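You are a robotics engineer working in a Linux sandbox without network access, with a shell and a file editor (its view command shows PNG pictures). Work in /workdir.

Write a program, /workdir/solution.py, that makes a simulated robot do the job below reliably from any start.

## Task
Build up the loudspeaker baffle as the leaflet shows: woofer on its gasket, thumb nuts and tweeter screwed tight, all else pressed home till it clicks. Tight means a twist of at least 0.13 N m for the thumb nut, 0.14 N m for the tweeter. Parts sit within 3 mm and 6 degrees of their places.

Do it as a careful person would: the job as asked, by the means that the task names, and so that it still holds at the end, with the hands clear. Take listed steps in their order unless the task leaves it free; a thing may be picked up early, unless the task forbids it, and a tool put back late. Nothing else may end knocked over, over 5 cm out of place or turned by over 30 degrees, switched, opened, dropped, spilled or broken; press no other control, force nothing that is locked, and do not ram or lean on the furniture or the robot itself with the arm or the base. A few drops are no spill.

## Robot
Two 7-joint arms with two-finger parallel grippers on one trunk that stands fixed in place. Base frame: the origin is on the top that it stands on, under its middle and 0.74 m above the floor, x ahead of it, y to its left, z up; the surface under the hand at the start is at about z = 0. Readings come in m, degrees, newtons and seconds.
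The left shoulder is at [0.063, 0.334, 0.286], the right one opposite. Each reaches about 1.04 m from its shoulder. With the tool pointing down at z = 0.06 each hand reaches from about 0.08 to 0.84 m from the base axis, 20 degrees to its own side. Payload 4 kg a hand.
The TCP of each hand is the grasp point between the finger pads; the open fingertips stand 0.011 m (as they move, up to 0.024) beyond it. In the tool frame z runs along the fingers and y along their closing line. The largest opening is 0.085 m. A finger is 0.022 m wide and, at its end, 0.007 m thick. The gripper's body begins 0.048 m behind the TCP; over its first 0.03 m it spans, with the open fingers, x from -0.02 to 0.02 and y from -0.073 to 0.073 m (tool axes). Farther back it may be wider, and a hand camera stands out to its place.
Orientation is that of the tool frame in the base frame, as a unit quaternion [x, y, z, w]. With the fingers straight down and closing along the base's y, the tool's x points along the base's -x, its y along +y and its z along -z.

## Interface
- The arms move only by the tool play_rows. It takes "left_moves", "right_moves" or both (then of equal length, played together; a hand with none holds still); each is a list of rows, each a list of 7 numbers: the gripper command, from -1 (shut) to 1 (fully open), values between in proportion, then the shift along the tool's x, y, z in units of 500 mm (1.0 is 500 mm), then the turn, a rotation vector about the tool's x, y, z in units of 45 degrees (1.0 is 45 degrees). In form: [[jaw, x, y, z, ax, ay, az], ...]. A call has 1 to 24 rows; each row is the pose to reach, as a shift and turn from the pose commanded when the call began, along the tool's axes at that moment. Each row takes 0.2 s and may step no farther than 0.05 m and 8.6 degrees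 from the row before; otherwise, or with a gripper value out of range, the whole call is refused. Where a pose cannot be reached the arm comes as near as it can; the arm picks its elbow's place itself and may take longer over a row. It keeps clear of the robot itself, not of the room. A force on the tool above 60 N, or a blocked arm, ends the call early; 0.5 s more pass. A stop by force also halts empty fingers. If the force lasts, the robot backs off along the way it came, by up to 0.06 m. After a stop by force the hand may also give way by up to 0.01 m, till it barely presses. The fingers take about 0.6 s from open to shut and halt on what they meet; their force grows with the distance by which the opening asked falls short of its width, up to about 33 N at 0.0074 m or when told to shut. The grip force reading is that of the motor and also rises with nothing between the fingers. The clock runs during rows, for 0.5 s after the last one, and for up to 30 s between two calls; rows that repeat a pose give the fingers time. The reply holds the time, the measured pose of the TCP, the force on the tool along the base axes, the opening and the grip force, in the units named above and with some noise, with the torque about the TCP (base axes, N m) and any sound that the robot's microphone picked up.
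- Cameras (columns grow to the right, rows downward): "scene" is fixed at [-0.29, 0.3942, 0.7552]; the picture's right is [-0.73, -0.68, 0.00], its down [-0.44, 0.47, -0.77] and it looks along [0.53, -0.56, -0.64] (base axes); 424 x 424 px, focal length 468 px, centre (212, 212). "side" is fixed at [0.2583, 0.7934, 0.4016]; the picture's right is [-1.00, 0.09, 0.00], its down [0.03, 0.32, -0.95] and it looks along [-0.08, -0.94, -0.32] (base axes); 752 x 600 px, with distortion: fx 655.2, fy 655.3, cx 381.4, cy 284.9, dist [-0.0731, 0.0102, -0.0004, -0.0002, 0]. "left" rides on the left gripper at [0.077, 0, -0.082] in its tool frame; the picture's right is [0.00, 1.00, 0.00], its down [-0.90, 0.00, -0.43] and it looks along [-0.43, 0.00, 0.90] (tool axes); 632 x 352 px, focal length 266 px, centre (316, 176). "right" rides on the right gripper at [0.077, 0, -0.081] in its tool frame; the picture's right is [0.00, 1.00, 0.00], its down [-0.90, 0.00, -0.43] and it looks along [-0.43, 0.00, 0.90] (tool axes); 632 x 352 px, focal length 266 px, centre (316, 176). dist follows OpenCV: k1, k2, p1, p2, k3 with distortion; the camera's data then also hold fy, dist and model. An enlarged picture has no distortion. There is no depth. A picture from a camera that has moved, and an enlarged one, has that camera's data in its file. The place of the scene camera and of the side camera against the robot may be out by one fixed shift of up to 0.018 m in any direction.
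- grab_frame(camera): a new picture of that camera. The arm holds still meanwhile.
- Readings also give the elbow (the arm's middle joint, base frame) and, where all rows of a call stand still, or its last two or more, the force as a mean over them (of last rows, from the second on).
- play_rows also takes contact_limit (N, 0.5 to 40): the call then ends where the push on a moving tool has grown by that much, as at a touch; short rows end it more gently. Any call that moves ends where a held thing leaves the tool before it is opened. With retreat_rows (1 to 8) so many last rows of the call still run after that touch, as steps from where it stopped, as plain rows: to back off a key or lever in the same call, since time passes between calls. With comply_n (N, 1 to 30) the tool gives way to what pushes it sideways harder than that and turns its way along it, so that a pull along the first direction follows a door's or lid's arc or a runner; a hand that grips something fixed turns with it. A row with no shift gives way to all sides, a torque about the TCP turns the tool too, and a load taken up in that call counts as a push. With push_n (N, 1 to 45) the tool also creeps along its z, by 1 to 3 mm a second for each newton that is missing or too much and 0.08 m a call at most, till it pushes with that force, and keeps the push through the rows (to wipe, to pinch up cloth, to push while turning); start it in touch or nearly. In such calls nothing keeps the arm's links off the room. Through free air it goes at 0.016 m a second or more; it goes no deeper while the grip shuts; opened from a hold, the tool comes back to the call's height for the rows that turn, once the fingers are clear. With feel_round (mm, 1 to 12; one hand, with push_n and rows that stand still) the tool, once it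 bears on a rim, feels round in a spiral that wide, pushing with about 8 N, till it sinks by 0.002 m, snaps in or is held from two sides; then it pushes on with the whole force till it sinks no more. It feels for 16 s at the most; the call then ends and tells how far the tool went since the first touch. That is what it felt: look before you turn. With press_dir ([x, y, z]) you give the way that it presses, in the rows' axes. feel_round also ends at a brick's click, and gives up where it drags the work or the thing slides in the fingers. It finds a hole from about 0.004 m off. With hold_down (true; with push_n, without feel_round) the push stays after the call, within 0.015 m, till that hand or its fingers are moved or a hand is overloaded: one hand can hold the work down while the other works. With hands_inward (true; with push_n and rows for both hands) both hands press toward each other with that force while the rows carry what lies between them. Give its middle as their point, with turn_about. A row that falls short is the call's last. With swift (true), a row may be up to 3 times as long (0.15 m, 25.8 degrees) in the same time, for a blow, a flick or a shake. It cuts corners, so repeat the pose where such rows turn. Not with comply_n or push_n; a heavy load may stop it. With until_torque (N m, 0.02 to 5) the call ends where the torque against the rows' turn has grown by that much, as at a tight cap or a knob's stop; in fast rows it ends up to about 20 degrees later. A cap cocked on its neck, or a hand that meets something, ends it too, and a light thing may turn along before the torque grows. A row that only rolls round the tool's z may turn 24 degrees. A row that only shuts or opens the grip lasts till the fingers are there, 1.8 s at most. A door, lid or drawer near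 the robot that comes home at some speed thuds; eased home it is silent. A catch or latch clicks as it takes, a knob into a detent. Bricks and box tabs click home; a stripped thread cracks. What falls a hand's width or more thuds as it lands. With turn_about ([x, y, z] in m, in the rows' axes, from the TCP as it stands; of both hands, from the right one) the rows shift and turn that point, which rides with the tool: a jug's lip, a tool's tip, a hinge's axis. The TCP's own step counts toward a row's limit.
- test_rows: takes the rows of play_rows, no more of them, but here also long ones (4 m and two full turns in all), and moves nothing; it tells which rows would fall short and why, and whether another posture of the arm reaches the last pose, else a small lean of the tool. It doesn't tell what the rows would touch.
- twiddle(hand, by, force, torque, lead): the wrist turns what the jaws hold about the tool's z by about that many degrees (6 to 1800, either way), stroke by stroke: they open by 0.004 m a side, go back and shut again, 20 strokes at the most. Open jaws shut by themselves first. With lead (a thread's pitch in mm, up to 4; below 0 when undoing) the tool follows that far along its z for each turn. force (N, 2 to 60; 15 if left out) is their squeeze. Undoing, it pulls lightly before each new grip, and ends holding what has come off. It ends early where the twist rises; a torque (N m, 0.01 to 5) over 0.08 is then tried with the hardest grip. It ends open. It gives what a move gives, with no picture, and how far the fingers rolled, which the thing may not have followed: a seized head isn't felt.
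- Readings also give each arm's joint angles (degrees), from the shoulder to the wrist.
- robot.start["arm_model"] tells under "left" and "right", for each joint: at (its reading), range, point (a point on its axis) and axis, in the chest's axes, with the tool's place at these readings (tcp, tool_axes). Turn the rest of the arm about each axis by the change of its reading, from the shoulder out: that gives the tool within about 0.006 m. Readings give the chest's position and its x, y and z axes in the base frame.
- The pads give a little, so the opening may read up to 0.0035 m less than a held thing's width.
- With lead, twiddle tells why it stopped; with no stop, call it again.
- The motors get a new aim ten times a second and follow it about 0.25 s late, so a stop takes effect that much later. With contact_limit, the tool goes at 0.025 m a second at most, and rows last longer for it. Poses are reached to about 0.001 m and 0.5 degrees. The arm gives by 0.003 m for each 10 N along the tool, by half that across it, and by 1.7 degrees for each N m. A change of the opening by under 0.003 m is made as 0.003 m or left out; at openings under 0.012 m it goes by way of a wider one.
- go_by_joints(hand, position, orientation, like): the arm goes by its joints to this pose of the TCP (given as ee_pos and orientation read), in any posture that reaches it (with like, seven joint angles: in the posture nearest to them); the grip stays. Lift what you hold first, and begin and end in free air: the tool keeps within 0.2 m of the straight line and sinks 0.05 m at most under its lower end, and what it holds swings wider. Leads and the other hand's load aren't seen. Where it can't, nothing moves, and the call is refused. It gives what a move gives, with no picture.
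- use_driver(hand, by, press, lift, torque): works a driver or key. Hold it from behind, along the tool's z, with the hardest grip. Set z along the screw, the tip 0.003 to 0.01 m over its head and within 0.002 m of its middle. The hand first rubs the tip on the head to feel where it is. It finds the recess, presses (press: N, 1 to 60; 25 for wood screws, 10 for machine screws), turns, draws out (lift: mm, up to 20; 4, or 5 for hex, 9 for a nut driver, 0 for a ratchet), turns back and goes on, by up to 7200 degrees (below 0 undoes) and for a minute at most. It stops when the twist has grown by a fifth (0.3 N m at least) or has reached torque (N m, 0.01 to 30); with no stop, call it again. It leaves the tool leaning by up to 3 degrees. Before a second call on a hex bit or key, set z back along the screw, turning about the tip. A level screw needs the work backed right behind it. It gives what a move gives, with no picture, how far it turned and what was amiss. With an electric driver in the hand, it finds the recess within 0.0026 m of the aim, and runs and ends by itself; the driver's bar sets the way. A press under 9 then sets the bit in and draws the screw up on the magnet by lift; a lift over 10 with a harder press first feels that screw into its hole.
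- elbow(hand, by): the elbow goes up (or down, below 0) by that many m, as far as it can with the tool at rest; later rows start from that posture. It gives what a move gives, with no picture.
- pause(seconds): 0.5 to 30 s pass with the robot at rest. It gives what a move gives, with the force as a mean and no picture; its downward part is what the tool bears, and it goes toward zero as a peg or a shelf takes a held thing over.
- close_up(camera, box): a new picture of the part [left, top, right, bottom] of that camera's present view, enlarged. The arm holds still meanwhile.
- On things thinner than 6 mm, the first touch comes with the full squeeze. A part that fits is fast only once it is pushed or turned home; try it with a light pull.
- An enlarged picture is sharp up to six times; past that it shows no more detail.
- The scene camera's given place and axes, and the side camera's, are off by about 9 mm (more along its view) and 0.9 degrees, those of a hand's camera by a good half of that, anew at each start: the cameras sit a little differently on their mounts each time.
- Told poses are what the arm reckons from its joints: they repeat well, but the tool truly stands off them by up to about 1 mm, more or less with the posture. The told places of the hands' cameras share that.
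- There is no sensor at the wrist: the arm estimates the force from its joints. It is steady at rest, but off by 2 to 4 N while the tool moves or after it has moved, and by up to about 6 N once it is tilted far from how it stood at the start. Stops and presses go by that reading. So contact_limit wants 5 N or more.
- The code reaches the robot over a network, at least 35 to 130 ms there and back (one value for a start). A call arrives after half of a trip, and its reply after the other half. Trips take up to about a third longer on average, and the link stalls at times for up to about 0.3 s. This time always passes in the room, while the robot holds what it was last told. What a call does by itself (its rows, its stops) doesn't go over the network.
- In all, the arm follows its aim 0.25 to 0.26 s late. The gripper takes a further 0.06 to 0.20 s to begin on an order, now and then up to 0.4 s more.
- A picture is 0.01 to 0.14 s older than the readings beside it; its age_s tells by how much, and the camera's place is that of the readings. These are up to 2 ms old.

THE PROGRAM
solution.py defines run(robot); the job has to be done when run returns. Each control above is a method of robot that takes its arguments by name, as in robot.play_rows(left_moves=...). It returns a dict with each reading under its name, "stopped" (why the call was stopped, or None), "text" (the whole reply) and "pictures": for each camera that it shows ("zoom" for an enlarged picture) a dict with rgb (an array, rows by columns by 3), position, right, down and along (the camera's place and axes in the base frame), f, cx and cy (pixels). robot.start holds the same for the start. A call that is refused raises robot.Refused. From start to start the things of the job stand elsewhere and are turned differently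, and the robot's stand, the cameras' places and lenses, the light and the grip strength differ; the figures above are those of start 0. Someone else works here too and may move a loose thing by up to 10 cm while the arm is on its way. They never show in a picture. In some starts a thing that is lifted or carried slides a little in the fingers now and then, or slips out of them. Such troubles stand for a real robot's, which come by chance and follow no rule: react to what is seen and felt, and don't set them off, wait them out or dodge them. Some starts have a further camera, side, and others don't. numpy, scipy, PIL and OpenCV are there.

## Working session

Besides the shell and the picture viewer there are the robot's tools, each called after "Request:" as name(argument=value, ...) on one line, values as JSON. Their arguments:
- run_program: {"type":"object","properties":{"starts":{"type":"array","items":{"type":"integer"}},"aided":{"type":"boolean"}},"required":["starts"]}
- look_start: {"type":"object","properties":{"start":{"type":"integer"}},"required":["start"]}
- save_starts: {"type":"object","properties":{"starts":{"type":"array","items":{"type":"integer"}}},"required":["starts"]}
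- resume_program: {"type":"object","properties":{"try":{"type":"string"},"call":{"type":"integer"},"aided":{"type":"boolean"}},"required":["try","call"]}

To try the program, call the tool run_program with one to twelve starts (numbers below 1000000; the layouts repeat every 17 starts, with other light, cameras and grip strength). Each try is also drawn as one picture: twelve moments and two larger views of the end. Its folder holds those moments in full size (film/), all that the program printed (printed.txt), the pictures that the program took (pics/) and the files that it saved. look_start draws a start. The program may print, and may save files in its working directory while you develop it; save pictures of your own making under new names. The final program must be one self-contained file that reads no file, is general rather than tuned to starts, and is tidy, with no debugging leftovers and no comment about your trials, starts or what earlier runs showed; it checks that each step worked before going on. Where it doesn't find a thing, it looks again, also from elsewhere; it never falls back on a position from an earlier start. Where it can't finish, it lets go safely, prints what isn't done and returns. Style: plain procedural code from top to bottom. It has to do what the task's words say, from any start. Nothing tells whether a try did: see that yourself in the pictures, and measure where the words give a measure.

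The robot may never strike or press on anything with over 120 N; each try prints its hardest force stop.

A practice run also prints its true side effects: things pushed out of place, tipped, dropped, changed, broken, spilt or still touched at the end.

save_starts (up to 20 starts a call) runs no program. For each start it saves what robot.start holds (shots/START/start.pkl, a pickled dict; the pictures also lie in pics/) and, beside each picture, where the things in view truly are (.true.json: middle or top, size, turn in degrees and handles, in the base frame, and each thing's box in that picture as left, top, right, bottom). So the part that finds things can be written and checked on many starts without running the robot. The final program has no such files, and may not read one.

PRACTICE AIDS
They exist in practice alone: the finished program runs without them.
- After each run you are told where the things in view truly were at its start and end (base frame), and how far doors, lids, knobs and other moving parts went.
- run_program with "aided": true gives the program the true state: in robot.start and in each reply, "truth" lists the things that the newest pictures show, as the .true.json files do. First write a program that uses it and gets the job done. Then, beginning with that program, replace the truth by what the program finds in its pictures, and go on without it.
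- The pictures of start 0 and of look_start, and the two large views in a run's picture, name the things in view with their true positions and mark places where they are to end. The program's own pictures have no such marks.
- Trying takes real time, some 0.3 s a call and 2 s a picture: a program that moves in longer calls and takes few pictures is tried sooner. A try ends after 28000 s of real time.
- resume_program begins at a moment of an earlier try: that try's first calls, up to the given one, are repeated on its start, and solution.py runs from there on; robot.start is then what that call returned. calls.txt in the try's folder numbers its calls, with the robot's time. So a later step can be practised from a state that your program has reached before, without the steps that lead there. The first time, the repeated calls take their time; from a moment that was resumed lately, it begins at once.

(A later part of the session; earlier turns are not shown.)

Request:
run_program(starts=[0,2,4,5,6,8,9,10,12,13,14,16], aided=true)

```text
start 0: the program ran to its end; ended at 2376 s after 1228 calls; force stops 0; side effects: none; picture: runs/023_start0/film.png
truly, at the start (base frame, m): loudspeaker baffle middle [0.389, -0.099, 0.018], turned -92.0 degrees; woofer gasket middle [0.276, 0.164, 0.01], turned 106.0 degrees; woofer middle [0.464, 0.182, 0.026], turned -84.0 degrees; thumb nut middle [0.098, 0.074, 0.007], turned -100.0 degrees; thumb nut middle [0.235, 0.023, 0.007], turned -71.0 degrees; thumb nut middle [0.076, 0.018, 0.007], turned 120.0 degrees; thumb nut middle [0.248, -0.22, 0.007], turned -125.0 degrees; tweeter middle [0.352, -0.319, 0.018], turned 106.0 degrees; port tube middle [0.627, -0.408, 0.017], turned -38.0 degrees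; port tube middle [0.467, -0.329, 0.017], turned -117.0 degrees; crossover board middle [0.125, -0.101, 0.013], turned 178.0 degrees; large coil middle [0.183, -0.363, 0.01], turned -122.0 degrees; small coil middle [0.155, -0.238, 0.01], turned 109.0 degrees; bass capacitor middle [0.243, -0.167, 0.007], turned 90.0 degrees; treble capacitor middle [0.238, -0.113, 0.005], turned 32.0 degrees; ceramic resistor middle [0.259, -0.323, 0.005], turned -180.0 degrees
truly, at the end (base frame, m): loudspeaker baffle middle [0.395, -0.106, 0.018], turned -89.0 degrees; woofer gasket middle [0.393, -0.026, 0.02], turned 91.0 degrees; woofer middle [0.393, -0.026, 0.047], turned -89.0 degrees; thumb nut middle [0.44, 0.022, 0.036], turned -127.0 degrees; thumb nut middle [0.345, 0.021, 0.036], turned -100.0 degrees; thumb nut middle [0.346, -0.074, 0.031], turned 159.0 degrees; thumb nut middle [0.442, -0.073, 0.036], turned -53.0 degrees; tweeter middle [0.395, -0.136, 0.028], turned 127.0 degrees; port tube middle [0.331, -0.137, 0.046], turned -51.0 degrees; port tube middle [0.459, -0.135, 0.046], turned 8.0 degrees; crossover board middle [0.397, -0.224, 0.031], turned -89.0 degrees; large coil middle [0.347, -0.222, 0.04], turned -119.0 degrees; small coil middle [0.449, -0.22, 0.04], turned 154.0 degrees; bass capacitor middle [0.38, -0.224, 0.039], turned -89.0 degrees; treble capacitor middle [0.399, -0.224, 0.036], turned 91.0 degrees; ceramic resistor middle [0.418, -0.224, 0.034], turned 91.0 degrees
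failed 5 the fingers did not get the part

start 2: the program ran to its end; ended at 3518 s after 1180 calls; force stops 0; side effects: ms purple b was pushed out of place; ms purple a was pushed out of place; ms yellow lead was pushed out of place; ms purple lead was pushed out of place; picture: runs/023_start2/film.png
truly, at the start (base frame, m): loudspeaker baffle middle [0.372, -0.29, 0.018], turned -90.0 degrees; woofer gasket middle [0.297, -0.035, 0.01], turned 90.0 degrees; woofer middle [0.462, -0.02, 0.026], turned -90.0 degrees; thumb nut middle [0.107, -0.211, 0.007], turned -10.0 degrees; thumb nut middle [0.246, -0.429, 0.007], turned 97.0 degrees; thumb nut middle [0.177, -0.341, 0.007], turned 135.0 degrees; thumb nut middle [0.216, -0.178, 0.007], turned -1.0 degrees; tweeter middle [0.482, -0.588, 0.018], turned -90.0 degrees; port tube middle [0.496, -0.48, 0.017], turned -97.0 degrees; port tube middle [0.577, -0.569, 0.017], turned -40.0 degrees; crossover board middle [0.321, -0.516, 0.013], turned -88.0 degrees; large coil middle [0.084, -0.558, 0.01], turned 140.0 degrees; small coil middle [0.195, -0.403, 0.01], turned -1.0 degrees; bass capacitor middle [0.108, -0.46, 0.007], turned -40.0 degrees; treble capacitor middle [0.181, -0.472, 0.005], turned -23.0 degrees; ceramic resistor middle [0.425, -0.621, 0.005], turned -101.0 degrees
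truly, at the end (base frame, m): loudspeaker baffle middle [0.373, -0.291, 0.018], turned -89.0 degrees; woofer gasket middle [0.371, -0.21, 0.02], turned 83.0 degrees; woofer middle [0.373, -0.21, 0.047], turned -90.0 degrees; thumb nut middle [0.324, -0.164, 0.036], turned -39.0 degrees; thumb nut middle [0.419, -0.163, 0.036], turned 115.0 degrees; thumb nut middle [0.42, -0.258, 0.036], turned 145.0 degrees; thumb nut middle [0.306, -0.164, 0.026], turned 149.0 degrees; tweeter middle [0.374, -0.321, 0.028], turned -65.0 degrees; port tube middle [0.496, -0.48, 0.017], turned -97.0 degrees; port tube middle [0.577, -0.569, 0.017], turned -40.0 degrees; crossover board middle [0.465, 0.026, 0.015], turned -116.0 degrees; large coil middle [0.084, -0.558, 0.01], turned 140.0 degrees; small coil middle [0.195, -0.403, 0.01], turned -1.0 degrees; bass capacitor middle [0.108, -0.46, 0.007], turned -40.0 degrees; treble capacitor middle [0.181, -0.472, 0.005], turned -23.0 degrees; ceramic resistor middle [0.425, -0.621, 0.005], turned -101.0 degrees
failed 5 the part is not where it was
failed 7 the fingers did not get the part
crash 8

start 4: the program ran to its end; ended at 2295 s after 1126 calls; force stops 0; side effects: none; picture: runs/023_start4/film.png
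truly, at the start (base frame, m): loudspeaker baffle middle [0.431, -0.303, 0.018], turned -92.0 degrees; woofer gasket middle [0.241, -0.034, 0.01], turned 101.0 degrees; woofer middle [0.469, -0.008, 0.026], turned -88.0 degrees; thumb nut middle [0.137, -0.288, 0.007], turned -11.0 degrees; thumb nut middle [0.308, -0.292, 0.007], turned 52.0 degrees; thumb nut middle [0.296, -0.207, 0.007], turned 66.0 degrees; thumb nut middle [0.24, -0.269, 0.007], turned -96.0 degrees; tweeter middle [0.474, -0.524, 0.018], turned -127.0 degrees; port tube middle [0.606, -0.57, 0.017], turned 142.0 degrees; port tube middle [0.236, -0.373, 0.017], turned -31.0 degrees; crossover board middle [0.31, -0.508, 0.013], turned -90.0 degrees; large coil middle [0.131, -0.435, 0.01], turned 161.0 degrees; small coil middle [0.192, -0.476, 0.01], turned 156.0 degrees; bass capacitor middle [0.482, -0.632, 0.007], turned 90.0 degrees; treble capacitor middle [0.114, -0.526, 0.005], turned -6.0 degrees; ceramic resistor middle [0.318, -0.654, 0.005], turned -14.0 degrees
truly, at the end (base frame, m): loudspeaker baffle middle [0.414, -0.302, 0.018], turned -97.0 degrees; woofer gasket middle [0.423, -0.22, 0.02], turned 60.0 degrees; woofer middle [0.423, -0.223, 0.047], turned -97.0 degrees; thumb nut middle [0.476, -0.181, 0.036], turned 12.0 degrees; thumb nut middle [0.371, -0.264, 0.031], turned 82.0 degrees; thumb nut middle [0.465, -0.275, 0.036], turned 46.0 degrees; thumb nut middle [0.381, -0.17, 0.036], turned -91.0 degrees; tweeter middle [0.41, -0.331, 0.028], turned -105.0 degrees; port tube middle [0.347, -0.324, 0.046], turned -179.0 degrees; port tube middle [0.474, -0.339, 0.046], turned 106.0 degrees; crossover board middle [0.4, -0.419, 0.031], turned -96.0 degrees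; large coil middle [0.351, -0.41, 0.04], turned -141.0 degrees; small coil middle [0.452, -0.422, 0.04], turned 94.0 degrees; bass capacitor middle [0.383, -0.417, 0.039], turned 84.0 degrees; treble capacitor middle [0.402, -0.419, 0.036], turned -96.0 degrees; ceramic resistor middle [0.421, -0.421, 0.034], turned 84.0 degrees

start 5: the program ran to its end; ended at 2257 s after 1171 calls; force stops 0; side effects: none; picture: runs/023_start5/film.png
truly, at the start (base frame, m): loudspeaker baffle middle [0.372, -0.29, 0.018], turned -90.0 degrees; woofer gasket middle [0.189, -0.053, 0.01], turned 101.0 degrees; woofer middle [0.465, -0.024, 0.026], turned -89.0 degrees; thumb nut middle [0.51, -0.215, 0.007], turned 179.0 degrees; thumb nut middle [0.234, -0.253, 0.007], turned -96.0 degrees; thumb nut middle [0.202, -0.36, 0.007], turned 63.0 degrees; thumb nut middle [0.231, -0.415, 0.007], turned -161.0 degrees; tweeter middle [0.46, -0.613, 0.018], turned 116.0 degrees; port tube middle [0.103, -0.474, 0.017], turned -16.0 degrees; port tube middle [0.506, -0.341, 0.016], turned -44.0 degrees; crossover board middle [0.342, -0.501, 0.013], turned -86.0 degrees; large coil middle [0.148, -0.388, 0.01], turned -54.0 degrees; small coil middle [0.179, -0.235, 0.01], turned 79.0 degrees; bass capacitor middle [0.602, -0.58, 0.007], turned 91.0 degrees; treble capacitor middle [0.476, -0.515, 0.005], turned -61.0 degrees; ceramic resistor middle [0.371, -0.632, 0.005], turned -18.0 degrees
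truly, at the end (base frame, m): loudspeaker baffle middle [0.381, -0.292, 0.018], turned -93.0 degrees; woofer gasket middle [0.386, -0.213, 0.02], turned 59.0 degrees; woofer middle [0.385, -0.212, 0.047], turned -93.0 degrees; thumb nut middle [0.431, -0.262, 0.036], turned 139.0 degrees; thumb nut middle [0.341, -0.162, 0.036], turned -67.0 degrees; thumb nut middle [0.436, -0.167, 0.036], turned 49.0 degrees; thumb nut middle [0.336, -0.257, 0.031], turned -42.0 degrees; tweeter middle [0.38, -0.322, 0.028], turned 160.0 degrees; port tube middle [0.444, -0.325, 0.046], turned -114.0 degrees; port tube middle [0.498, -0.184, 0.016], turned 167.0 degrees; crossover board middle [0.375, -0.41, 0.031], turned -93.0 degrees; large coil middle [0.325, -0.404, 0.04], turned -47.0 degrees; small coil middle [0.427, -0.41, 0.04], turned 106.0 degrees; bass capacitor middle [0.358, -0.409, 0.039], turned -93.0 degrees; treble capacitor middle [0.377, -0.41, 0.036], turned -93.0 degrees; ceramic resistor middle [0.396, -0.411, 0.034], turned -93.0 degrees
failed 5 the fingers did not get the part
failed 14 no way to take the tube

start 6: the program ran to its end; ended at 7063 s after 2197 calls; force stops 0; side effects: none; picture: runs/023_start6/film.png
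truly, at the start (base frame, m): loudspeaker baffle middle [0.372, -0.09, 0.018], turned -90.0 degrees; woofer gasket middle [0.297, 0.165, 0.01], turned 90.0 degrees; woofer middle [0.466, 0.179, 0.026], turned -90.0 degrees; thumb nut middle [0.148, 0.112, 0.007], turned -86.0 degrees; thumb nut middle [0.151, -0.177, 0.007], turned -51.0 degrees; thumb nut middle [0.501, 0.05, 0.007], turned 137.0 degrees; thumb nut middle [0.231, -0.24, 0.007], turned -10.0 degrees; tweeter middle [0.656, -0.371, 0.018], turned -162.0 degrees; port tube middle [0.518, -0.352, 0.04], turned -85.0 degrees; port tube middle [0.438, -0.308, 0.017], turned -91.0 degrees; crossover board middle [0.275, -0.307, 0.013], turned -83.0 degrees; large coil middle [0.155, -0.401, 0.01], turned -76.0 degrees; small coil middle [0.501, -0.178, 0.01], turned -97.0 degrees; bass capacitor middle [0.485, -0.418, 0.007], turned 111.0 degrees; treble capacitor middle [0.22, -0.056, 0.005], turned 11.0 degrees; ceramic resistor middle [0.326, -0.454, 0.005], turned 77.0 degrees
truly, at the end (base frame, m): loudspeaker baffle middle [0.373, -0.09, 0.018], turned -90.0 degrees; woofer gasket middle [0.374, -0.011, 0.02], turned 74.0 degrees; woofer middle [0.372, -0.01, 0.047], turned -90.0 degrees; thumb nut middle [0.42, 0.037, 0.036], turned -126.0 degrees; thumb nut middle [0.42, -0.058, 0.036], turned -38.0 degrees; thumb nut middle [0.325, 0.037, 0.036], turned 111.0 degrees; thumb nut middle [0.325, -0.058, 0.031], turned -42.0 degrees; tweeter middle [0.373, -0.12, 0.028], turned -133.0 degrees; port tube middle [0.437, -0.12, 0.046], turned 83.0 degrees; port tube middle [0.529, -0.264, 0.016], turned 8.0 degrees; crossover board middle [0.317, -0.295, 0.013], turned -98.0 degrees; large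 coil middle [0.268, -0.285, 0.022], turned 153.0 degrees; small coil middle [0.488, 0.158, 0.015], turned 179.0 degrees; bass capacitor middle [0.3, -0.292, 0.021], turned -98.0 degrees; treble capacitor middle [0.319, -0.295, 0.018], turned -98.0 degrees; ceramic resistor middle [0.337, -0.298, 0.016], turned -98.0 degrees
failed 7 the fingers met something
failed 12 the part is nowhere to be seen
failed 14 no way to take the tube

start 8: the program ran to its end; ended at 3972 s after 1512 calls; force stops 0; side effects: none; picture: runs/023_start8/film.png
truly, at the start (base frame, m): loudspeaker baffle middle [0.372, -0.19, 0.018], turned -90.0 degrees; woofer gasket middle [0.297, 0.065, 0.01], turned 90.0 degrees; woofer middle [0.464, 0.074, 0.026], turned -93.0 degrees; thumb nut middle [0.122, -0.273, 0.007], turned 12.0 degrees; thumb nut middle [0.497, -0.082, 0.007], turned -118.0 degrees; thumb nut middle [0.141, -0.089, 0.007], turned -163.0 degrees; thumb nut middle [0.226, -0.059, 0.007], turned -19.0 degrees; tweeter middle [0.468, -0.466, 0.018], turned -81.0 degrees; port tube middle [0.494, -0.368, 0.017], turned -97.0 degrees; port tube middle [0.582, -0.487, 0.017], turned 159.0 degrees; crossover board middle [0.288, -0.416, 0.013], turned -90.0 degrees; large coil middle [0.222, -0.273, 0.01], turned 120.0 degrees; small coil middle [0.121, -0.206, 0.01], turned -5.0 degrees; bass capacitor middle [0.239, -0.345, 0.007], turned 121.0 degrees; treble capacitor middle [0.098, -0.441, 0.005], turned 105.0 degrees; ceramic resistor middle [0.505, -0.278, 0.005], turned -73.0 degrees
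truly, at the end (base frame, m): loudspeaker baffle middle [0.37, -0.192, 0.018], turned -89.0 degrees; woofer gasket middle [0.368, -0.112, 0.02], turned 75.0 degrees; woofer middle [0.369, -0.112, 0.047], turned -89.0 degrees; thumb nut middle [0.055, -0.215, 0.007], turned 17.0 degrees; thumb nut middle [0.321, -0.065, 0.036], turned -135.0 degrees; thumb nut middle [0.416, -0.064, 0.036], turned -37.0 degrees; thumb nut middle [0.417, -0.159, 0.036], turned 140.0 degrees; tweeter middle [0.37, -0.222, 0.028], turned -33.0 degrees; port tube middle [0.494, -0.368, 0.017], turned -97.0 degrees; port tube middle [0.582, -0.487, 0.017], turned 159.0 degrees; crossover board middle [0.371, -0.31, 0.031], turned -89.0 degrees; large coil middle [0.321, -0.308, 0.04], turned 168.0 degrees; small coil middle [0.423, -0.307, 0.04], turned -105.0 degrees; bass capacitor middle [0.354, -0.31, 0.039], turned 91.0 degrees; treble capacitor middle [0.373, -0.31, 0.036], turned 91.0 degrees; ceramic resistor middle [0.392, -0.31, 0.034], turned 91.0 degrees
failed 5 the part is not where it was
failed 9 no way leads there
failed 12 no way leads there
failed 13 no way leads there
failed 14 no way leads there

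start 9: the program ran to its end; ended at 1193 s after 712 calls; force stops 0; side effects: none; picture: runs/023_start9/film.png
truly, at the start (base frame, m): loudspeaker baffle middle [0.377, -0.094, 0.018], turned -90.0 degrees; woofer gasket middle [0.297, 0.165, 0.01], turned 90.0 degrees; woofer middle [0.469, 0.148, 0.026], turned -90.0 degrees; thumb nut middle [0.152, -0.008, 0.007], turned -56.0 degrees; thumb nut middle [0.249, -0.002, 0.007], turned -133.0 degrees; thumb nut middle [0.172, 0.045, 0.007], turned 144.0 degrees; thumb nut middle [0.51, -0.004, 0.007], turned 15.0 degrees; tweeter middle [0.482, -0.388, 0.018], turned -90.0 degrees; port tube middle [0.596, -0.36, 0.017], turned 62.0 degrees; port tube middle [0.179, -0.082, 0.017], turned 149.0 degrees; crossover board middle [0.43, -0.316, 0.013], turned -91.0 degrees; large coil middle [0.089, -0.207, 0.01], turned 85.0 degrees; small coil middle [0.214, -0.243, 0.01], turned -175.0 degrees; bass capacitor middle [0.168, -0.161, 0.007], turned 24.0 degrees; treble capacitor middle [0.394, -0.443, 0.005], turned -55.0 degrees; ceramic resistor middle [0.469, -0.435, 0.005], turned 19.0 degrees
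truly, at the end (base frame, m): loudspeaker baffle middle [0.375, -0.092, 0.018], turned -91.0 degrees; woofer gasket middle [0.374, -0.013, 0.02], turned 75.0 degrees; woofer middle [0.376, -0.012, 0.047], turned -91.0 degrees; thumb nut middle [0.424, 0.035, 0.036], turned 67.0 degrees; thumb nut middle [0.329, 0.036, 0.036], turned -130.0 degrees; thumb nut middle [0.423, -0.06, 0.036], turned 113.0 degrees; thumb nut middle [0.328, -0.059, 0.031], turned -116.0 degrees; tweeter middle [0.374, -0.122, 0.028], turned -45.0 degrees; port tube middle [0.596, -0.36, 0.017], turned 62.0 degrees; port tube middle [0.179, -0.082, 0.017], turned 149.0 degrees; crossover board middle [0.389, -0.236, 0.038], turned -91.0 degrees; large coil middle [0.089, -0.207, 0.01], turned 85.0 degrees; small coil middle [0.214, -0.243, 0.01], turned -175.0 degrees; bass capacitor middle [0.168, -0.161, 0.007], turned 24.0 degrees; treble capacitor middle [0.394, -0.443, 0.005], turned -55.0 degrees; ceramic resistor middle [0.469, -0.435, 0.005], turned 19.0 degrees
failed 5 the fingers did not get the part
failed 7 the part is not where it was
crash 8

start 10: the program ran to its end; ended at 7334 s after 1940 calls; force stops 0; side effects: none; picture: runs/023_start10/film.png
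truly, at the start (base frame, m): loudspeaker baffle middle [0.372, -0.09, 0.018], turned -90.0 degrees; woofer gasket middle [0.297, 0.165, 0.01], turned 90.0 degrees; woofer middle [0.457, 0.165, 0.026], turned -90.0 degrees; thumb nut middle [0.126, 0.109, 0.007], turned -126.0 degrees; thumb nut middle [0.13, -0.191, 0.007], turned -82.0 degrees; thumb nut middle [0.179, 0.016, 0.007], turned -177.0 degrees; thumb nut middle [0.49, -0.165, 0.007], turned -10.0 degrees; tweeter middle [0.471, -0.418, 0.018], turned -100.0 degrees; port tube middle [0.559, -0.352, 0.017], turned 146.0 degrees; port tube middle [0.468, -0.311, 0.017], turned 135.0 degrees; crossover board middle [0.319, -0.318, 0.013], turned -89.0 degrees; large coil middle [0.203, -0.039, 0.01], turned -123.0 degrees; small coil middle [0.112, -0.099, 0.01], turned -62.0 degrees; bass capacitor middle [0.201, -0.211, 0.007], turned 18.0 degrees; treble capacitor middle [0.492, -0.238, 0.005], turned 96.0 degrees; ceramic resistor middle [0.643, -0.39, 0.005], turned -65.0 degrees
truly, at the end (base frame, m): loudspeaker baffle middle [0.377, -0.095, 0.018], turned -90.0 degrees; woofer gasket middle [0.377, -0.014, 0.02], turned 81.0 degrees; woofer middle [0.378, -0.015, 0.047], turned -91.0 degrees; thumb nut middle [0.438, -0.123, 0.007], turned 166.0 degrees; thumb nut middle [0.425, -0.063, 0.036], turned -53.0 degrees; thumb nut middle [0.33, 0.033, 0.036], turned -142.0 degrees; thumb nut middle [0.425, 0.032, 0.036], turned 20.0 degrees; tweeter middle [0.377, -0.125, 0.028], turned -60.0 degrees; port tube middle [0.374, -0.259, 0.034], turned -38.0 degrees; port tube middle [0.441, -0.125, 0.046], turned -171.0 degrees; crossover board middle [0.377, -0.213, 0.031], turned -90.0 degrees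; large coil middle [0.327, -0.21, 0.04], turned -110.0 degrees; small coil middle [0.428, -0.21, 0.04], turned 110.0 degrees; bass capacitor middle [0.36, -0.213, 0.039], turned -90.0 degrees; treble capacitor middle [0.413, -0.27, 0.014], turned 88.0 degrees; ceramic resistor middle [0.398, -0.213, 0.034], turned -90.0 degrees
failed 5 no way to take the nut
failed 8 no way to take the treble capacitor
failed 14 the part is nowhere to be seen

start 12: the program ran to its end; ended at 2162 s after 1334 calls; force stops 0; side effects: none; picture: runs/023_start12/film.png
truly, at the start (base frame, m): loudspeaker baffle middle [0.372, -0.09, 0.018], turned -90.0 degrees; woofer gasket middle [0.297, 0.165, 0.01], turned 90.0 degrees; woofer middle [0.464, 0.178, 0.026], turned -93.0 degrees; thumb nut middle [0.209, -0.154, 0.007], turned 84.0 degrees; thumb nut middle [0.175, 0.075, 0.007], turned 125.0 degrees; thumb nut middle [0.52, 0.056, 0.007], turned -134.0 degrees; thumb nut middle [0.225, -0.007, 0.007], turned 148.0 degrees; tweeter middle [0.44, -0.313, 0.018], turned 45.0 degrees; port tube middle [0.617, -0.448, 0.017], turned -115.0 degrees; port tube middle [0.495, -0.168, 0.017], turned 82.0 degrees; crossover board middle [0.304, -0.303, 0.013], turned -92.0 degrees; large coil middle [0.155, -0.147, 0.01], turned 59.0 degrees; small coil middle [0.24, -0.068, 0.01], turned -48.0 degrees; bass capacitor middle [0.588, -0.366, 0.007], turned -66.0 degrees; treble capacitor middle [0.494, -0.381, 0.005], turned 5.0 degrees; ceramic resistor middle [0.44, -0.443, 0.005], turned 36.0 degrees
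truly, at the end (base frame, m): loudspeaker baffle middle [0.369, -0.093, 0.018], turned -91.0 degrees; woofer gasket middle [0.371, -0.013, 0.02], turned 72.0 degrees; woofer middle [0.371, -0.014, 0.047], turned -92.0 degrees; thumb nut middle [0.325, 0.035, 0.036], turned 111.0 degrees; thumb nut middle [0.417, -0.062, 0.036], turned -99.0 degrees; thumb nut middle [0.323, -0.06, 0.031], turned 43.0 degrees; thumb nut middle [0.419, 0.033, 0.036], turned -69.0 degrees; tweeter middle [0.368, -0.123, 0.028], turned 56.0 degrees; port tube middle [0.598, -0.521, 0.016], turned -35.0 degrees; port tube middle [0.432, -0.125, 0.046], turned -63.0 degrees; crossover board middle [0.366, -0.211, 0.031], turned -91.0 degrees; large coil middle [0.316, -0.207, 0.04], turned 83.0 degrees; small coil middle [0.418, -0.21, 0.04], turned 162.0 degrees; bass capacitor middle [0.349, -0.211, 0.039], turned 89.0 degrees; treble capacitor middle [0.368, -0.212, 0.036], turned 89.0 degrees; ceramic resistor middle [0.387, -0.212, 0.034], turned -91.0 degrees
failed 5 the fingers did not get the part
failed 14 no way leads there

start 13: the program ran to its end; ended at 2073 s after 1179 calls; force stops 0; side effects: none; picture: runs/023_start13/film.png
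truly, at the start (base frame, m): loudspeaker baffle middle [0.372, -0.09, 0.018], turned -90.0 degrees; woofer gasket middle [0.297, 0.165, 0.01], turned 90.0 degrees; woofer middle [0.465, 0.176, 0.026], turned -97.0 degrees; thumb nut middle [0.188, -0.231, 0.007], turned -175.0 degrees; thumb nut middle [0.103, -0.047, 0.007], turned 67.0 degrees; thumb nut middle [0.252, -0.148, 0.007], turned -42.0 degrees; thumb nut middle [0.492, -0.076, 0.007], turned 94.0 degrees; tweeter middle [0.626, -0.388, 0.018], turned -128.0 degrees; port tube middle [0.504, -0.393, 0.017], turned 11.0 degrees; port tube middle [0.495, -0.316, 0.017], turned 27.0 degrees; crossover board middle [0.342, -0.299, 0.013], turned -87.0 degrees; large coil middle [0.173, -0.328, 0.01], turned 106.0 degrees; small coil middle [0.225, 0.012, 0.01], turned 124.0 degrees; bass capacitor middle [0.131, -0.182, 0.007], turned -17.0 degrees; treble capacitor middle [0.419, -0.461, 0.005], turned 24.0 degrees; ceramic resistor middle [0.24, -0.207, 0.005], turned 136.0 degrees
truly, at the end (base frame, m): loudspeaker baffle middle [0.37, -0.093, 0.018], turned -92.0 degrees; woofer gasket middle [0.374, -0.012, 0.02], turned 72.0 degrees; woofer middle [0.372, -0.013, 0.047], turned -92.0 degrees; thumb nut middle [0.327, 0.036, 0.036], turned -84.0 degrees; thumb nut middle [0.324, -0.059, 0.031], turned 26.0 degrees; thumb nut middle [0.422, 0.033, 0.036], turned 9.0 degrees; thumb nut middle [0.418, -0.062, 0.036], turned 80.0 degrees; tweeter middle [0.369, -0.123, 0.028], turned -79.0 degrees; port tube middle [0.305, -0.121, 0.046], turned 176.0 degrees; port tube middle [0.433, -0.125, 0.046], turned -129.0 degrees; crossover board middle [0.366, -0.211, 0.031], turned -92.0 degrees;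 large coil middle [0.316, -0.206, 0.04], turned 120.0 degrees; small coil middle [0.418, -0.21, 0.04], turned -103.0 degrees; bass capacitor middle [0.349, -0.211, 0.039], turned 88.0 degrees; treble capacitor middle [0.368, -0.211, 0.036], turned 88.0 degrees; ceramic resistor middle [0.387, -0.212, 0.034], turned 88.0 degrees

start 14: the program ran to its end; ended at 3048 s after 1445 calls; force stops 0; side effects: none; picture: runs/023_start14/film.png
truly, at the start (base frame, m): loudspeaker baffle middle [0.372, -0.09, 0.018], turned -90.0 degrees; woofer gasket middle [0.297, 0.165, 0.01], turned 90.0 degrees; woofer middle [0.457, 0.165, 0.026], turned -90.0 degrees; thumb nut middle [0.191, -0.119, 0.007], turned 91.0 degrees; thumb nut middle [0.122, -0.141, 0.007], turned -41.0 degrees; thumb nut middle [0.206, -0.202, 0.007], turned 138.0 degrees; thumb nut middle [0.192, -0.041, 0.007], turned -113.0 degrees; tweeter middle [0.588, -0.347, 0.018], turned -132.0 degrees; port tube middle [0.601, -0.459, 0.017], turned -170.0 degrees; port tube middle [0.48, -0.332, 0.017], turned -52.0 degrees; crossover board middle [0.31, -0.308, 0.013], turned -90.0 degrees; large coil middle [0.144, -0.37, 0.01], turned -88.0 degrees; small coil middle [0.509, -0.056, 0.01], turned -40.0 degrees; bass capacitor middle [0.1, -0.25, 0.007], turned 143.0 degrees; treble capacitor middle [0.421, -0.366, 0.005], turned -167.0 degrees; ceramic resistor middle [0.501, -0.421, 0.005], turned 151.0 degrees
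truly, at the end (base frame, m): loudspeaker baffle middle [0.372, -0.096, 0.018], turned -90.0 degrees; woofer gasket middle [0.373, -0.014, 0.02], turned 73.0 degrees; woofer middle [0.372, -0.016, 0.047], turned -90.0 degrees; thumb nut middle [0.325, -0.063, 0.031], turned 55.0 degrees; thumb nut middle [0.421, 0.031, 0.036], turned 4.0 degrees; thumb nut middle [0.326, 0.031, 0.036], turned 97.0 degrees; thumb nut middle [0.42, -0.064, 0.036], turned -114.0 degrees; tweeter middle [0.372, -0.126, 0.028], turned -118.0 degrees; port tube middle [0.436, -0.127, 0.046], turned 167.0 degrees; port tube middle [0.381, -0.171, 0.034], turned 92.0 degrees; crossover board middle [0.371, -0.214, 0.031], turned -90.0 degrees; large coil middle [0.321, -0.211, 0.04], turned -1.0 degrees; small coil middle [0.423, -0.212, 0.04], turned 82.0 degrees; bass capacitor middle [0.354, -0.215, 0.047], turned -89.0 degrees; treble capacitor middle [0.373, -0.215, 0.036], turned 90.0 degrees; ceramic resistor middle [0.392, -0.215, 0.034], turned 90.0 degrees
failed 14 no way to take the tube

start 16: the program did not end by itself; ended at 13491 s after 4195 calls; force stops 0; side effects: none; picture: runs/023_start16/film.png
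truly, at the start (base frame, m): loudspeaker baffle middle [0.372, -0.04, 0.018], turned -90.0 degrees; woofer gasket middle [0.297, 0.215, 0.01], turned 90.0 degrees; woofer middle [0.457, 0.215, 0.026], turned -90.0 degrees; thumb nut middle [0.513, -0.03, 0.007], turned 81.0 degrees; thumb nut middle [0.223, 0.026, 0.007], turned -150.0 degrees; thumb nut middle [0.236, -0.082, 0.007], turned -39.0 degrees; thumb nut middle [0.513, -0.147, 0.007], turned 36.0 degrees; tweeter middle [0.494, -0.342, 0.018], turned -84.0 degrees; port tube middle [0.471, -0.258, 0.017], turned 110.0 degrees; port tube middle [0.651, -0.329, 0.017], turned 35.0 degrees; crossover board middle [0.33, -0.249, 0.013], turned 85.0 degrees; large coil middle [0.505, 0.022, 0.01], turned 138.0 degrees; small coil middle [0.207, 0.081, 0.01], turned 142.0 degrees; bass capacitor middle [0.398, -0.406, 0.007], turned -161.0 degrees; treble capacitor middle [0.155, -0.255, 0.005], turned 5.0 degrees; ceramic resistor middle [0.281, -0.387, 0.005], turned -3.0 degrees
truly, at the end (base frame, m): loudspeaker baffle middle [0.466, -0.167, 0.031], turned -91.0 degrees; woofer gasket middle [0.465, -0.087, 0.033], turned 65.0 degrees; woofer middle [0.465, -0.088, 0.06], turned -91.0 degrees; thumb nut middle [0.516, -0.033, 0.007], turned 69.0 degrees; thumb nut middle [0.301, -0.075, 0.007], turned 114.0 degrees; thumb nut middle [0.546, 0.035, 0.008], turned -121.0 degrees; thumb nut middle [0.55, -0.184, 0.008], turned 89.0 degrees; tweeter middle [0.507, -0.424, 0.018], turned -93.0 degrees; port tube middle [0.433, -0.398, 0.016], turned -138.0 degrees; port tube middle [0.651, -0.329, 0.017], turned 35.0 degrees; crossover board middle [0.316, -0.296, 0.013], turned 59.0 degrees; large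 coil middle [0.507, 0.017, 0.01], turned 137.0 degrees; small coil middle [0.207, 0.081, 0.01], turned 142.0 degrees; bass capacitor middle [0.397, -0.422, 0.007], turned -143.0 degrees; treble capacitor middle [0.155, -0.255, 0.005], turned 5.0 degrees; ceramic resistor middle [0.272, -0.405, 0.005], turned -8.0 degrees
failed 2 the hand met something
failed 3 the hand fell short
failed 4 no way to take the nut
failed 5 the baffle and its mat are not to be seen
failed 6 the baffle and its mat are not to be seen
failed 7 the baffle and its mat are not to be seen
failed 8 the baffle and its mat are not to be seen
failed 9 the baffle and its mat are not to be seen
```

```bash
cd /workdir; ls; ls src tools; wc -l src/*.py
```

```text
pics
runs
shots
solution.py
src
src_bak_0320
src_bak_0540
src_bak_0720
start0
summ.txt
tools
src:
10_geometry.py
20_parts.py
30_edges.py
40_room.py
50_move.py
60_plan.py
70_look.py
75_find.py
80_work.py
90_run.py
95_debug.py
96_drop.py
96_exp.py
96_map.py
96_torque.py
97_survey.py
98_pos.py
99_test.py

tools:
build.py
dr.py
lg.py
lg.sh
maps.py
off.py
plantest.py
shares.py
sheet.py
summ.py
sv.py
truthjob.py
truthjob2.py
views.py
xlib.py
    80 src/10_geometry.py
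   194 src/20_parts.py
   173 src/30_edges.py
   188 src/40_room.py
   166 src/50_move.py
   134 src/60_plan.py
   225 src/70_look.py
   304 src/75_find.py
   391 src/80_work.py
    18 src/90_run.py
    93 src/95_debug.py
    55 src/96_drop.py
    57 src/96_exp.py
    41 src/96_map.py
    41 src/96_torque.py
    23 src/97_survey.py
    19 src/98_pos.py
    21 src/99_test.py
  2223 total
```

```bash
cd /workdir; cat src/90_run.py; echo ------; cat src/99_test.py; echo -----; cat src/95_debug.py; echo ----; cat tools/build.py
```

```text
# ---------------------------------------------------------------- the job

def get_ready(job):
    for hand in ("right", "left"):
        straighten(job, hand, parking(hand))
        calibrate(job, hand)
    find_baffle(job)
    find_leaflet(job)
    find_parts(job)


def new_job(robot):
    job = dict(robot=robot, reading=robot.start, jaw=dict(left=1.0, right=1.0), mount={}, lens={}, things=[], exit={},
               load=None, hint=None, baffle_lost=False, clicked=False)
    job["aim"] = {hand: tool_pose(job, hand) for hand in SHOULDERS}
    return job
------
def run(robot):
    job = new_job(robot)
    first = 0
    if RESUME:
        first, DBG["calls"], state = pickle.loads(base64.b64decode(RESUME)); job.update(pickle.loads(state))
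        for h in SHOULDERS:
            if h not in job["lens"]: w = picture(job, h); job["lens"][h] = dict(f=w["f"], centre=w["centre"], size=np.array(w["rgb"].shape[1::-1]))
    else:
        get_ready(job)
        if missing(job): print("missing", missing(job))
    for k, step in enumerate(STEPS):
        if k < first or (ONLY and k not in ONLY): continue
        checkpoint(job, k); note("=== STEP", k, step[0])
        try: trouble = do_step(job, *step)
        except Exception: note(traceback.format_exc()); print("crash", k); break
        if trouble:
            note("FAILED", trouble); print("failed", k, trouble)
            if STOP: break
            try: recover(job)
            except (RuntimeError, robot.Refused): break
    checkpoint(job, 99)
-----

# ================= development only
import pickle, time, base64, zlib, traceback
DBG = dict(calls=0, n=0, log=None, views=[])
def note(*a):
    if DBG["log"] is None: DBG["log"] = open("log.txt", "w")
    print(*a, file=DBG["log"], flush=True)
_command = command
def command(job, control, **k):
    DBG["calls"] += 1
    try: r = _command(job, control, **k)
    except job["robot"].Refused as e:
        note(DBG["calls"], control, "REFUSED", str(e)[:300]); raise
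    if "truth" in r: DBG["truth"] = r["truth"]
    hand = k.get("hand") or k.get("camera") or ("left" if "left_moves" in k else "right")
    opts = {a: (np.round(b, 2).tolist() if a == "press_dir" else b) for a, b in k.items() if not a.endswith("_moves") and a not in ("hand", "camera", "position", "orientation", "like")}
    extra = [l for l in r["text"].split("\n") if not l.startswith(("left_", "right_", "time_s", "chest", "left joints", "right joints", "truth"))]
    s = ""
    if "time_s" in r and hand + "_ee_pos" in r:
        s = "t=%.1f p=%s F=%s w=%.1f" % (r["time_s"], (np.array(r[hand + "_ee_pos"]) * 1000).round(1).tolist(), r[hand + "_force"], r[hand + "_gripper_width"] * 1000)
        if len(k.get(hand + "_moves", [])) > 8 or control != "play_rows": s += " j=%s" % np.round(r[hand + "_joint angles"]).astype(int).tolist()
    note(DBG["calls"], control.replace("play_rows", "rows"), hand[0], len(k.get(hand + "_moves", [])) or "", opts or "", s, " | ".join(extra)[:600] if control not in ("close_up", "grab_frame") else "")
    return r
_picture = picture
def picture(job, hand, frame=None):
    v = _picture(job, hand, frame); v["call"] = DBG["calls"]; v["drawn"] = v["rgb"].astype(np.uint8)[..., ::-1].copy()
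    DBG["views"].append(dict({k: x for k, x in v.items() if k not in ("rgb", "fields", "drawn")}, hand=hand, tool=tool_pose(job, hand), things=[dict(t, host=t["host"] and t["host"]["name"]) for t in job["things"]], truth=DBG.get("truth")))
    return v
_refine = refine
def refine(view, shape, T, frame, freedom, screens=(), *a):
    out, share = _refine(view, shape, T, frame, freedom, screens, *a)
    name = next((n for n, k in KINDS.items() if k["solids"] is shape["solids"]), None)
    if name and "drawn" in view and not DBG.get("quiet"):
        d = difference(frame, out @ inverse(T) @ frame)
        note("   fit", name, "%.2f" % share, "moved", (d[:3] * 1000).round(1).tolist(), np.degrees(d[3:]).round(1).tolist(), "at", (out[:3, 3] * 1000).round(1).tolist())
        p, _ = visible_edges(view, shape, out, screens)
        for u in project(view, apply(out, p)): cv2.circle(view["drawn"], tuple(np.rint(u * 8).astype(int).tolist()), 6, (0, 255, 0) if share > 0.4 else (0, 0, 255), -1, cv2.LINE_AA, 3)
        cv2.imwrite("v%04d.jpg" % view["call"], view["drawn"])
    return out, share
def checkpoint(job, k):
    state = {a: b for a, b in job.items() if a not in ("robot", "reading")}
    DBG.setdefault("states", {})[k] = (DBG["calls"], pickle.dumps(state))
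    pickle.dump((DBG["states"], DBG["views"]), open("state.pkl", "wb"))

_require = require
def require(condition, what):
    if not condition: note("TROUBLE", what)
    _require(condition, what)
_take = take
def take(job, thing, plan):
    tl = lambda T: round(np.degrees(np.arccos(np.clip(-T[2, 2], -1, 1)))) * (1 if T[2, 0] > 0 else -1)
    note("PLAN", thing["name"], plan["hand"][0], "final" if plan["final"] else "detour", round(plan["cost"], 1), tl(plan["start"] @ plan["grip"]), tl(plan["end"] @ plan["grip"]), (plan["start"][:3, 3] * 1000).round().tolist())
    return _take(job, thing, plan)
_lower = lower
def lower(job, hand, goal, kind):
    r = _lower(job, hand, goal, kind); note("LOWER %.1f" % (r * 1000)); return r
_push = push_down
def push_down(job, hand, goal, force, **o):
    r = _push(job, hand, goal, force, **o); d = (tool_pose(job, hand)[:3, 3] - goal[:3, 3]) / MM; note("PUSH %d: %.1f (%.1f %.1f)" % (force, r * 1000, d[0], d[1])); return r
_touch = touch_top
def touch_top(*a):
    r = _touch(*a); note("TOP %.1f" % (r * 1000)); return r
_watch = watch
def watch(job, place):
    r = _watch(job, place); h = other(job["load"]["hand"]); e = (tool_pose(job, h) @ MOUNT)[:3, 3] - place[:3, 3]
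    note("WATCH", r, round(heading(e)), round(np.degrees(np.arcsin(unit(e)[2]))), round(np.linalg.norm(e) * 1000)); return r
_see = see_in_place
def see_in_place(*a):
    r = _see(*a); note("SEAT", None if r is None else (r * 1000).round(1).tolist()); return r
def found(job, name):
    t = named(job, name)[-1]; note("FOUND", name, (middle_of(KINDS[name], t["pose"]) * 1000).round().astype(int).tolist(), t["pose"][2, :3].round(2).tolist(), "slant %.0f" % np.degrees(np.arccos(min(t["ground"][2, 2], 1))))
_look_for = look_for
def look_for(job, hand, name, view):
    r = _look_for(job, hand, name, view)
    if r: found(job, name)
    return r
_examine = examine
def examine(job, name, view, spot, turn):
    DBG["quiet"] = True; t0 = time.time()
    try: share, T, ground = _examine(job, name, view, spot, turn)
    finally: DBG["quiet"] = False
    if T is None: note("EXAMINE no way", name); return share, T, ground
    DBG["views"][-1].update(exam=(name, spot, {k: x for k, x in view.items() if k not in ("rgb", "fields", "drawn")}, share, T, ground))
    m = middle_of(KINDS[name], T)
    tr = [x for x in DBG.get("truth") or [] if name.split()[0] in x["name"] and ("gasket" in x["name"]) == (name == "gasket")]
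    x = min(tr, key=lambda x: np.linalg.norm(np.array(x["centre"]) - m)) if tr else None
    note("EXAMINE", DBG["calls"], name, "%.2f" % share, (m * 1000).round().astype(int).tolist(), "t%.0f" % np.degrees(np.arccos(np.clip(T[2, 2], -1, 1))), "s%.0f" % np.degrees(np.arccos(min(ground[2, 2], 1))),
         x and "true %s t%s" % (((np.array(x["centre"]) - m) * 1000).round().astype(int).tolist(), x.get("tilt")), "%.0fs" % (time.time() - t0))
    return share, T, ground
_forget_moved = forget_moved
def forget_moved(job, view, hint):
    a = list(job["things"]); _forget_moved(job, view, hint); gone = [t["name"] for t in a if not any(t is u for u in job["things"])]
    if gone: note("MOVED", gone)
----
import sys,base64,pickle,glob,argparse
ap=argparse.ArgumentParser();ap.add_argument('--layout',type=int);ap.add_argument('--resume',nargs=2);ap.add_argument('--only',default='');ap.add_argument('--stop',action='store_true');ap.add_argument('--final',action='store_true');ap.add_argument('--test',default='99_test')
a=ap.parse_args()
core=''.join(open(f).read() for f in sorted(glob.glob('/workdir/src/*.py')) if f.split('/')[-1]<'95')
if a.final: out=core.rstrip()+'\n'
else:
    lay='None';res='None'
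    if a.layout is not None:
        exec(core);exec(open('/workdir/tools/truthjob.py').read());lay=repr(base64.b64encode(pickle.dumps(layout(a.layout))))
    if a.resume:
        st=pickle.load(open(f'/workdir/runs/{a.resume[0]}/state.pkl','rb'))[0][int(a.resume[1])]
        res=repr(base64.b64encode(pickle.dumps((int(a.resume[1]),*st))));print('resume at call',st[0])
    out=core+open('/workdir/src/95_debug.py').read()+f'\nLAYOUT={lay}\nRESUME={res}\nONLY=[{a.only}]\nSTOP={a.stop}\n'+open(f'/workdir/src/{a.test}.py').read()
open('/workdir/solution.py','w').write(out);compile(out,'s','exec')
```

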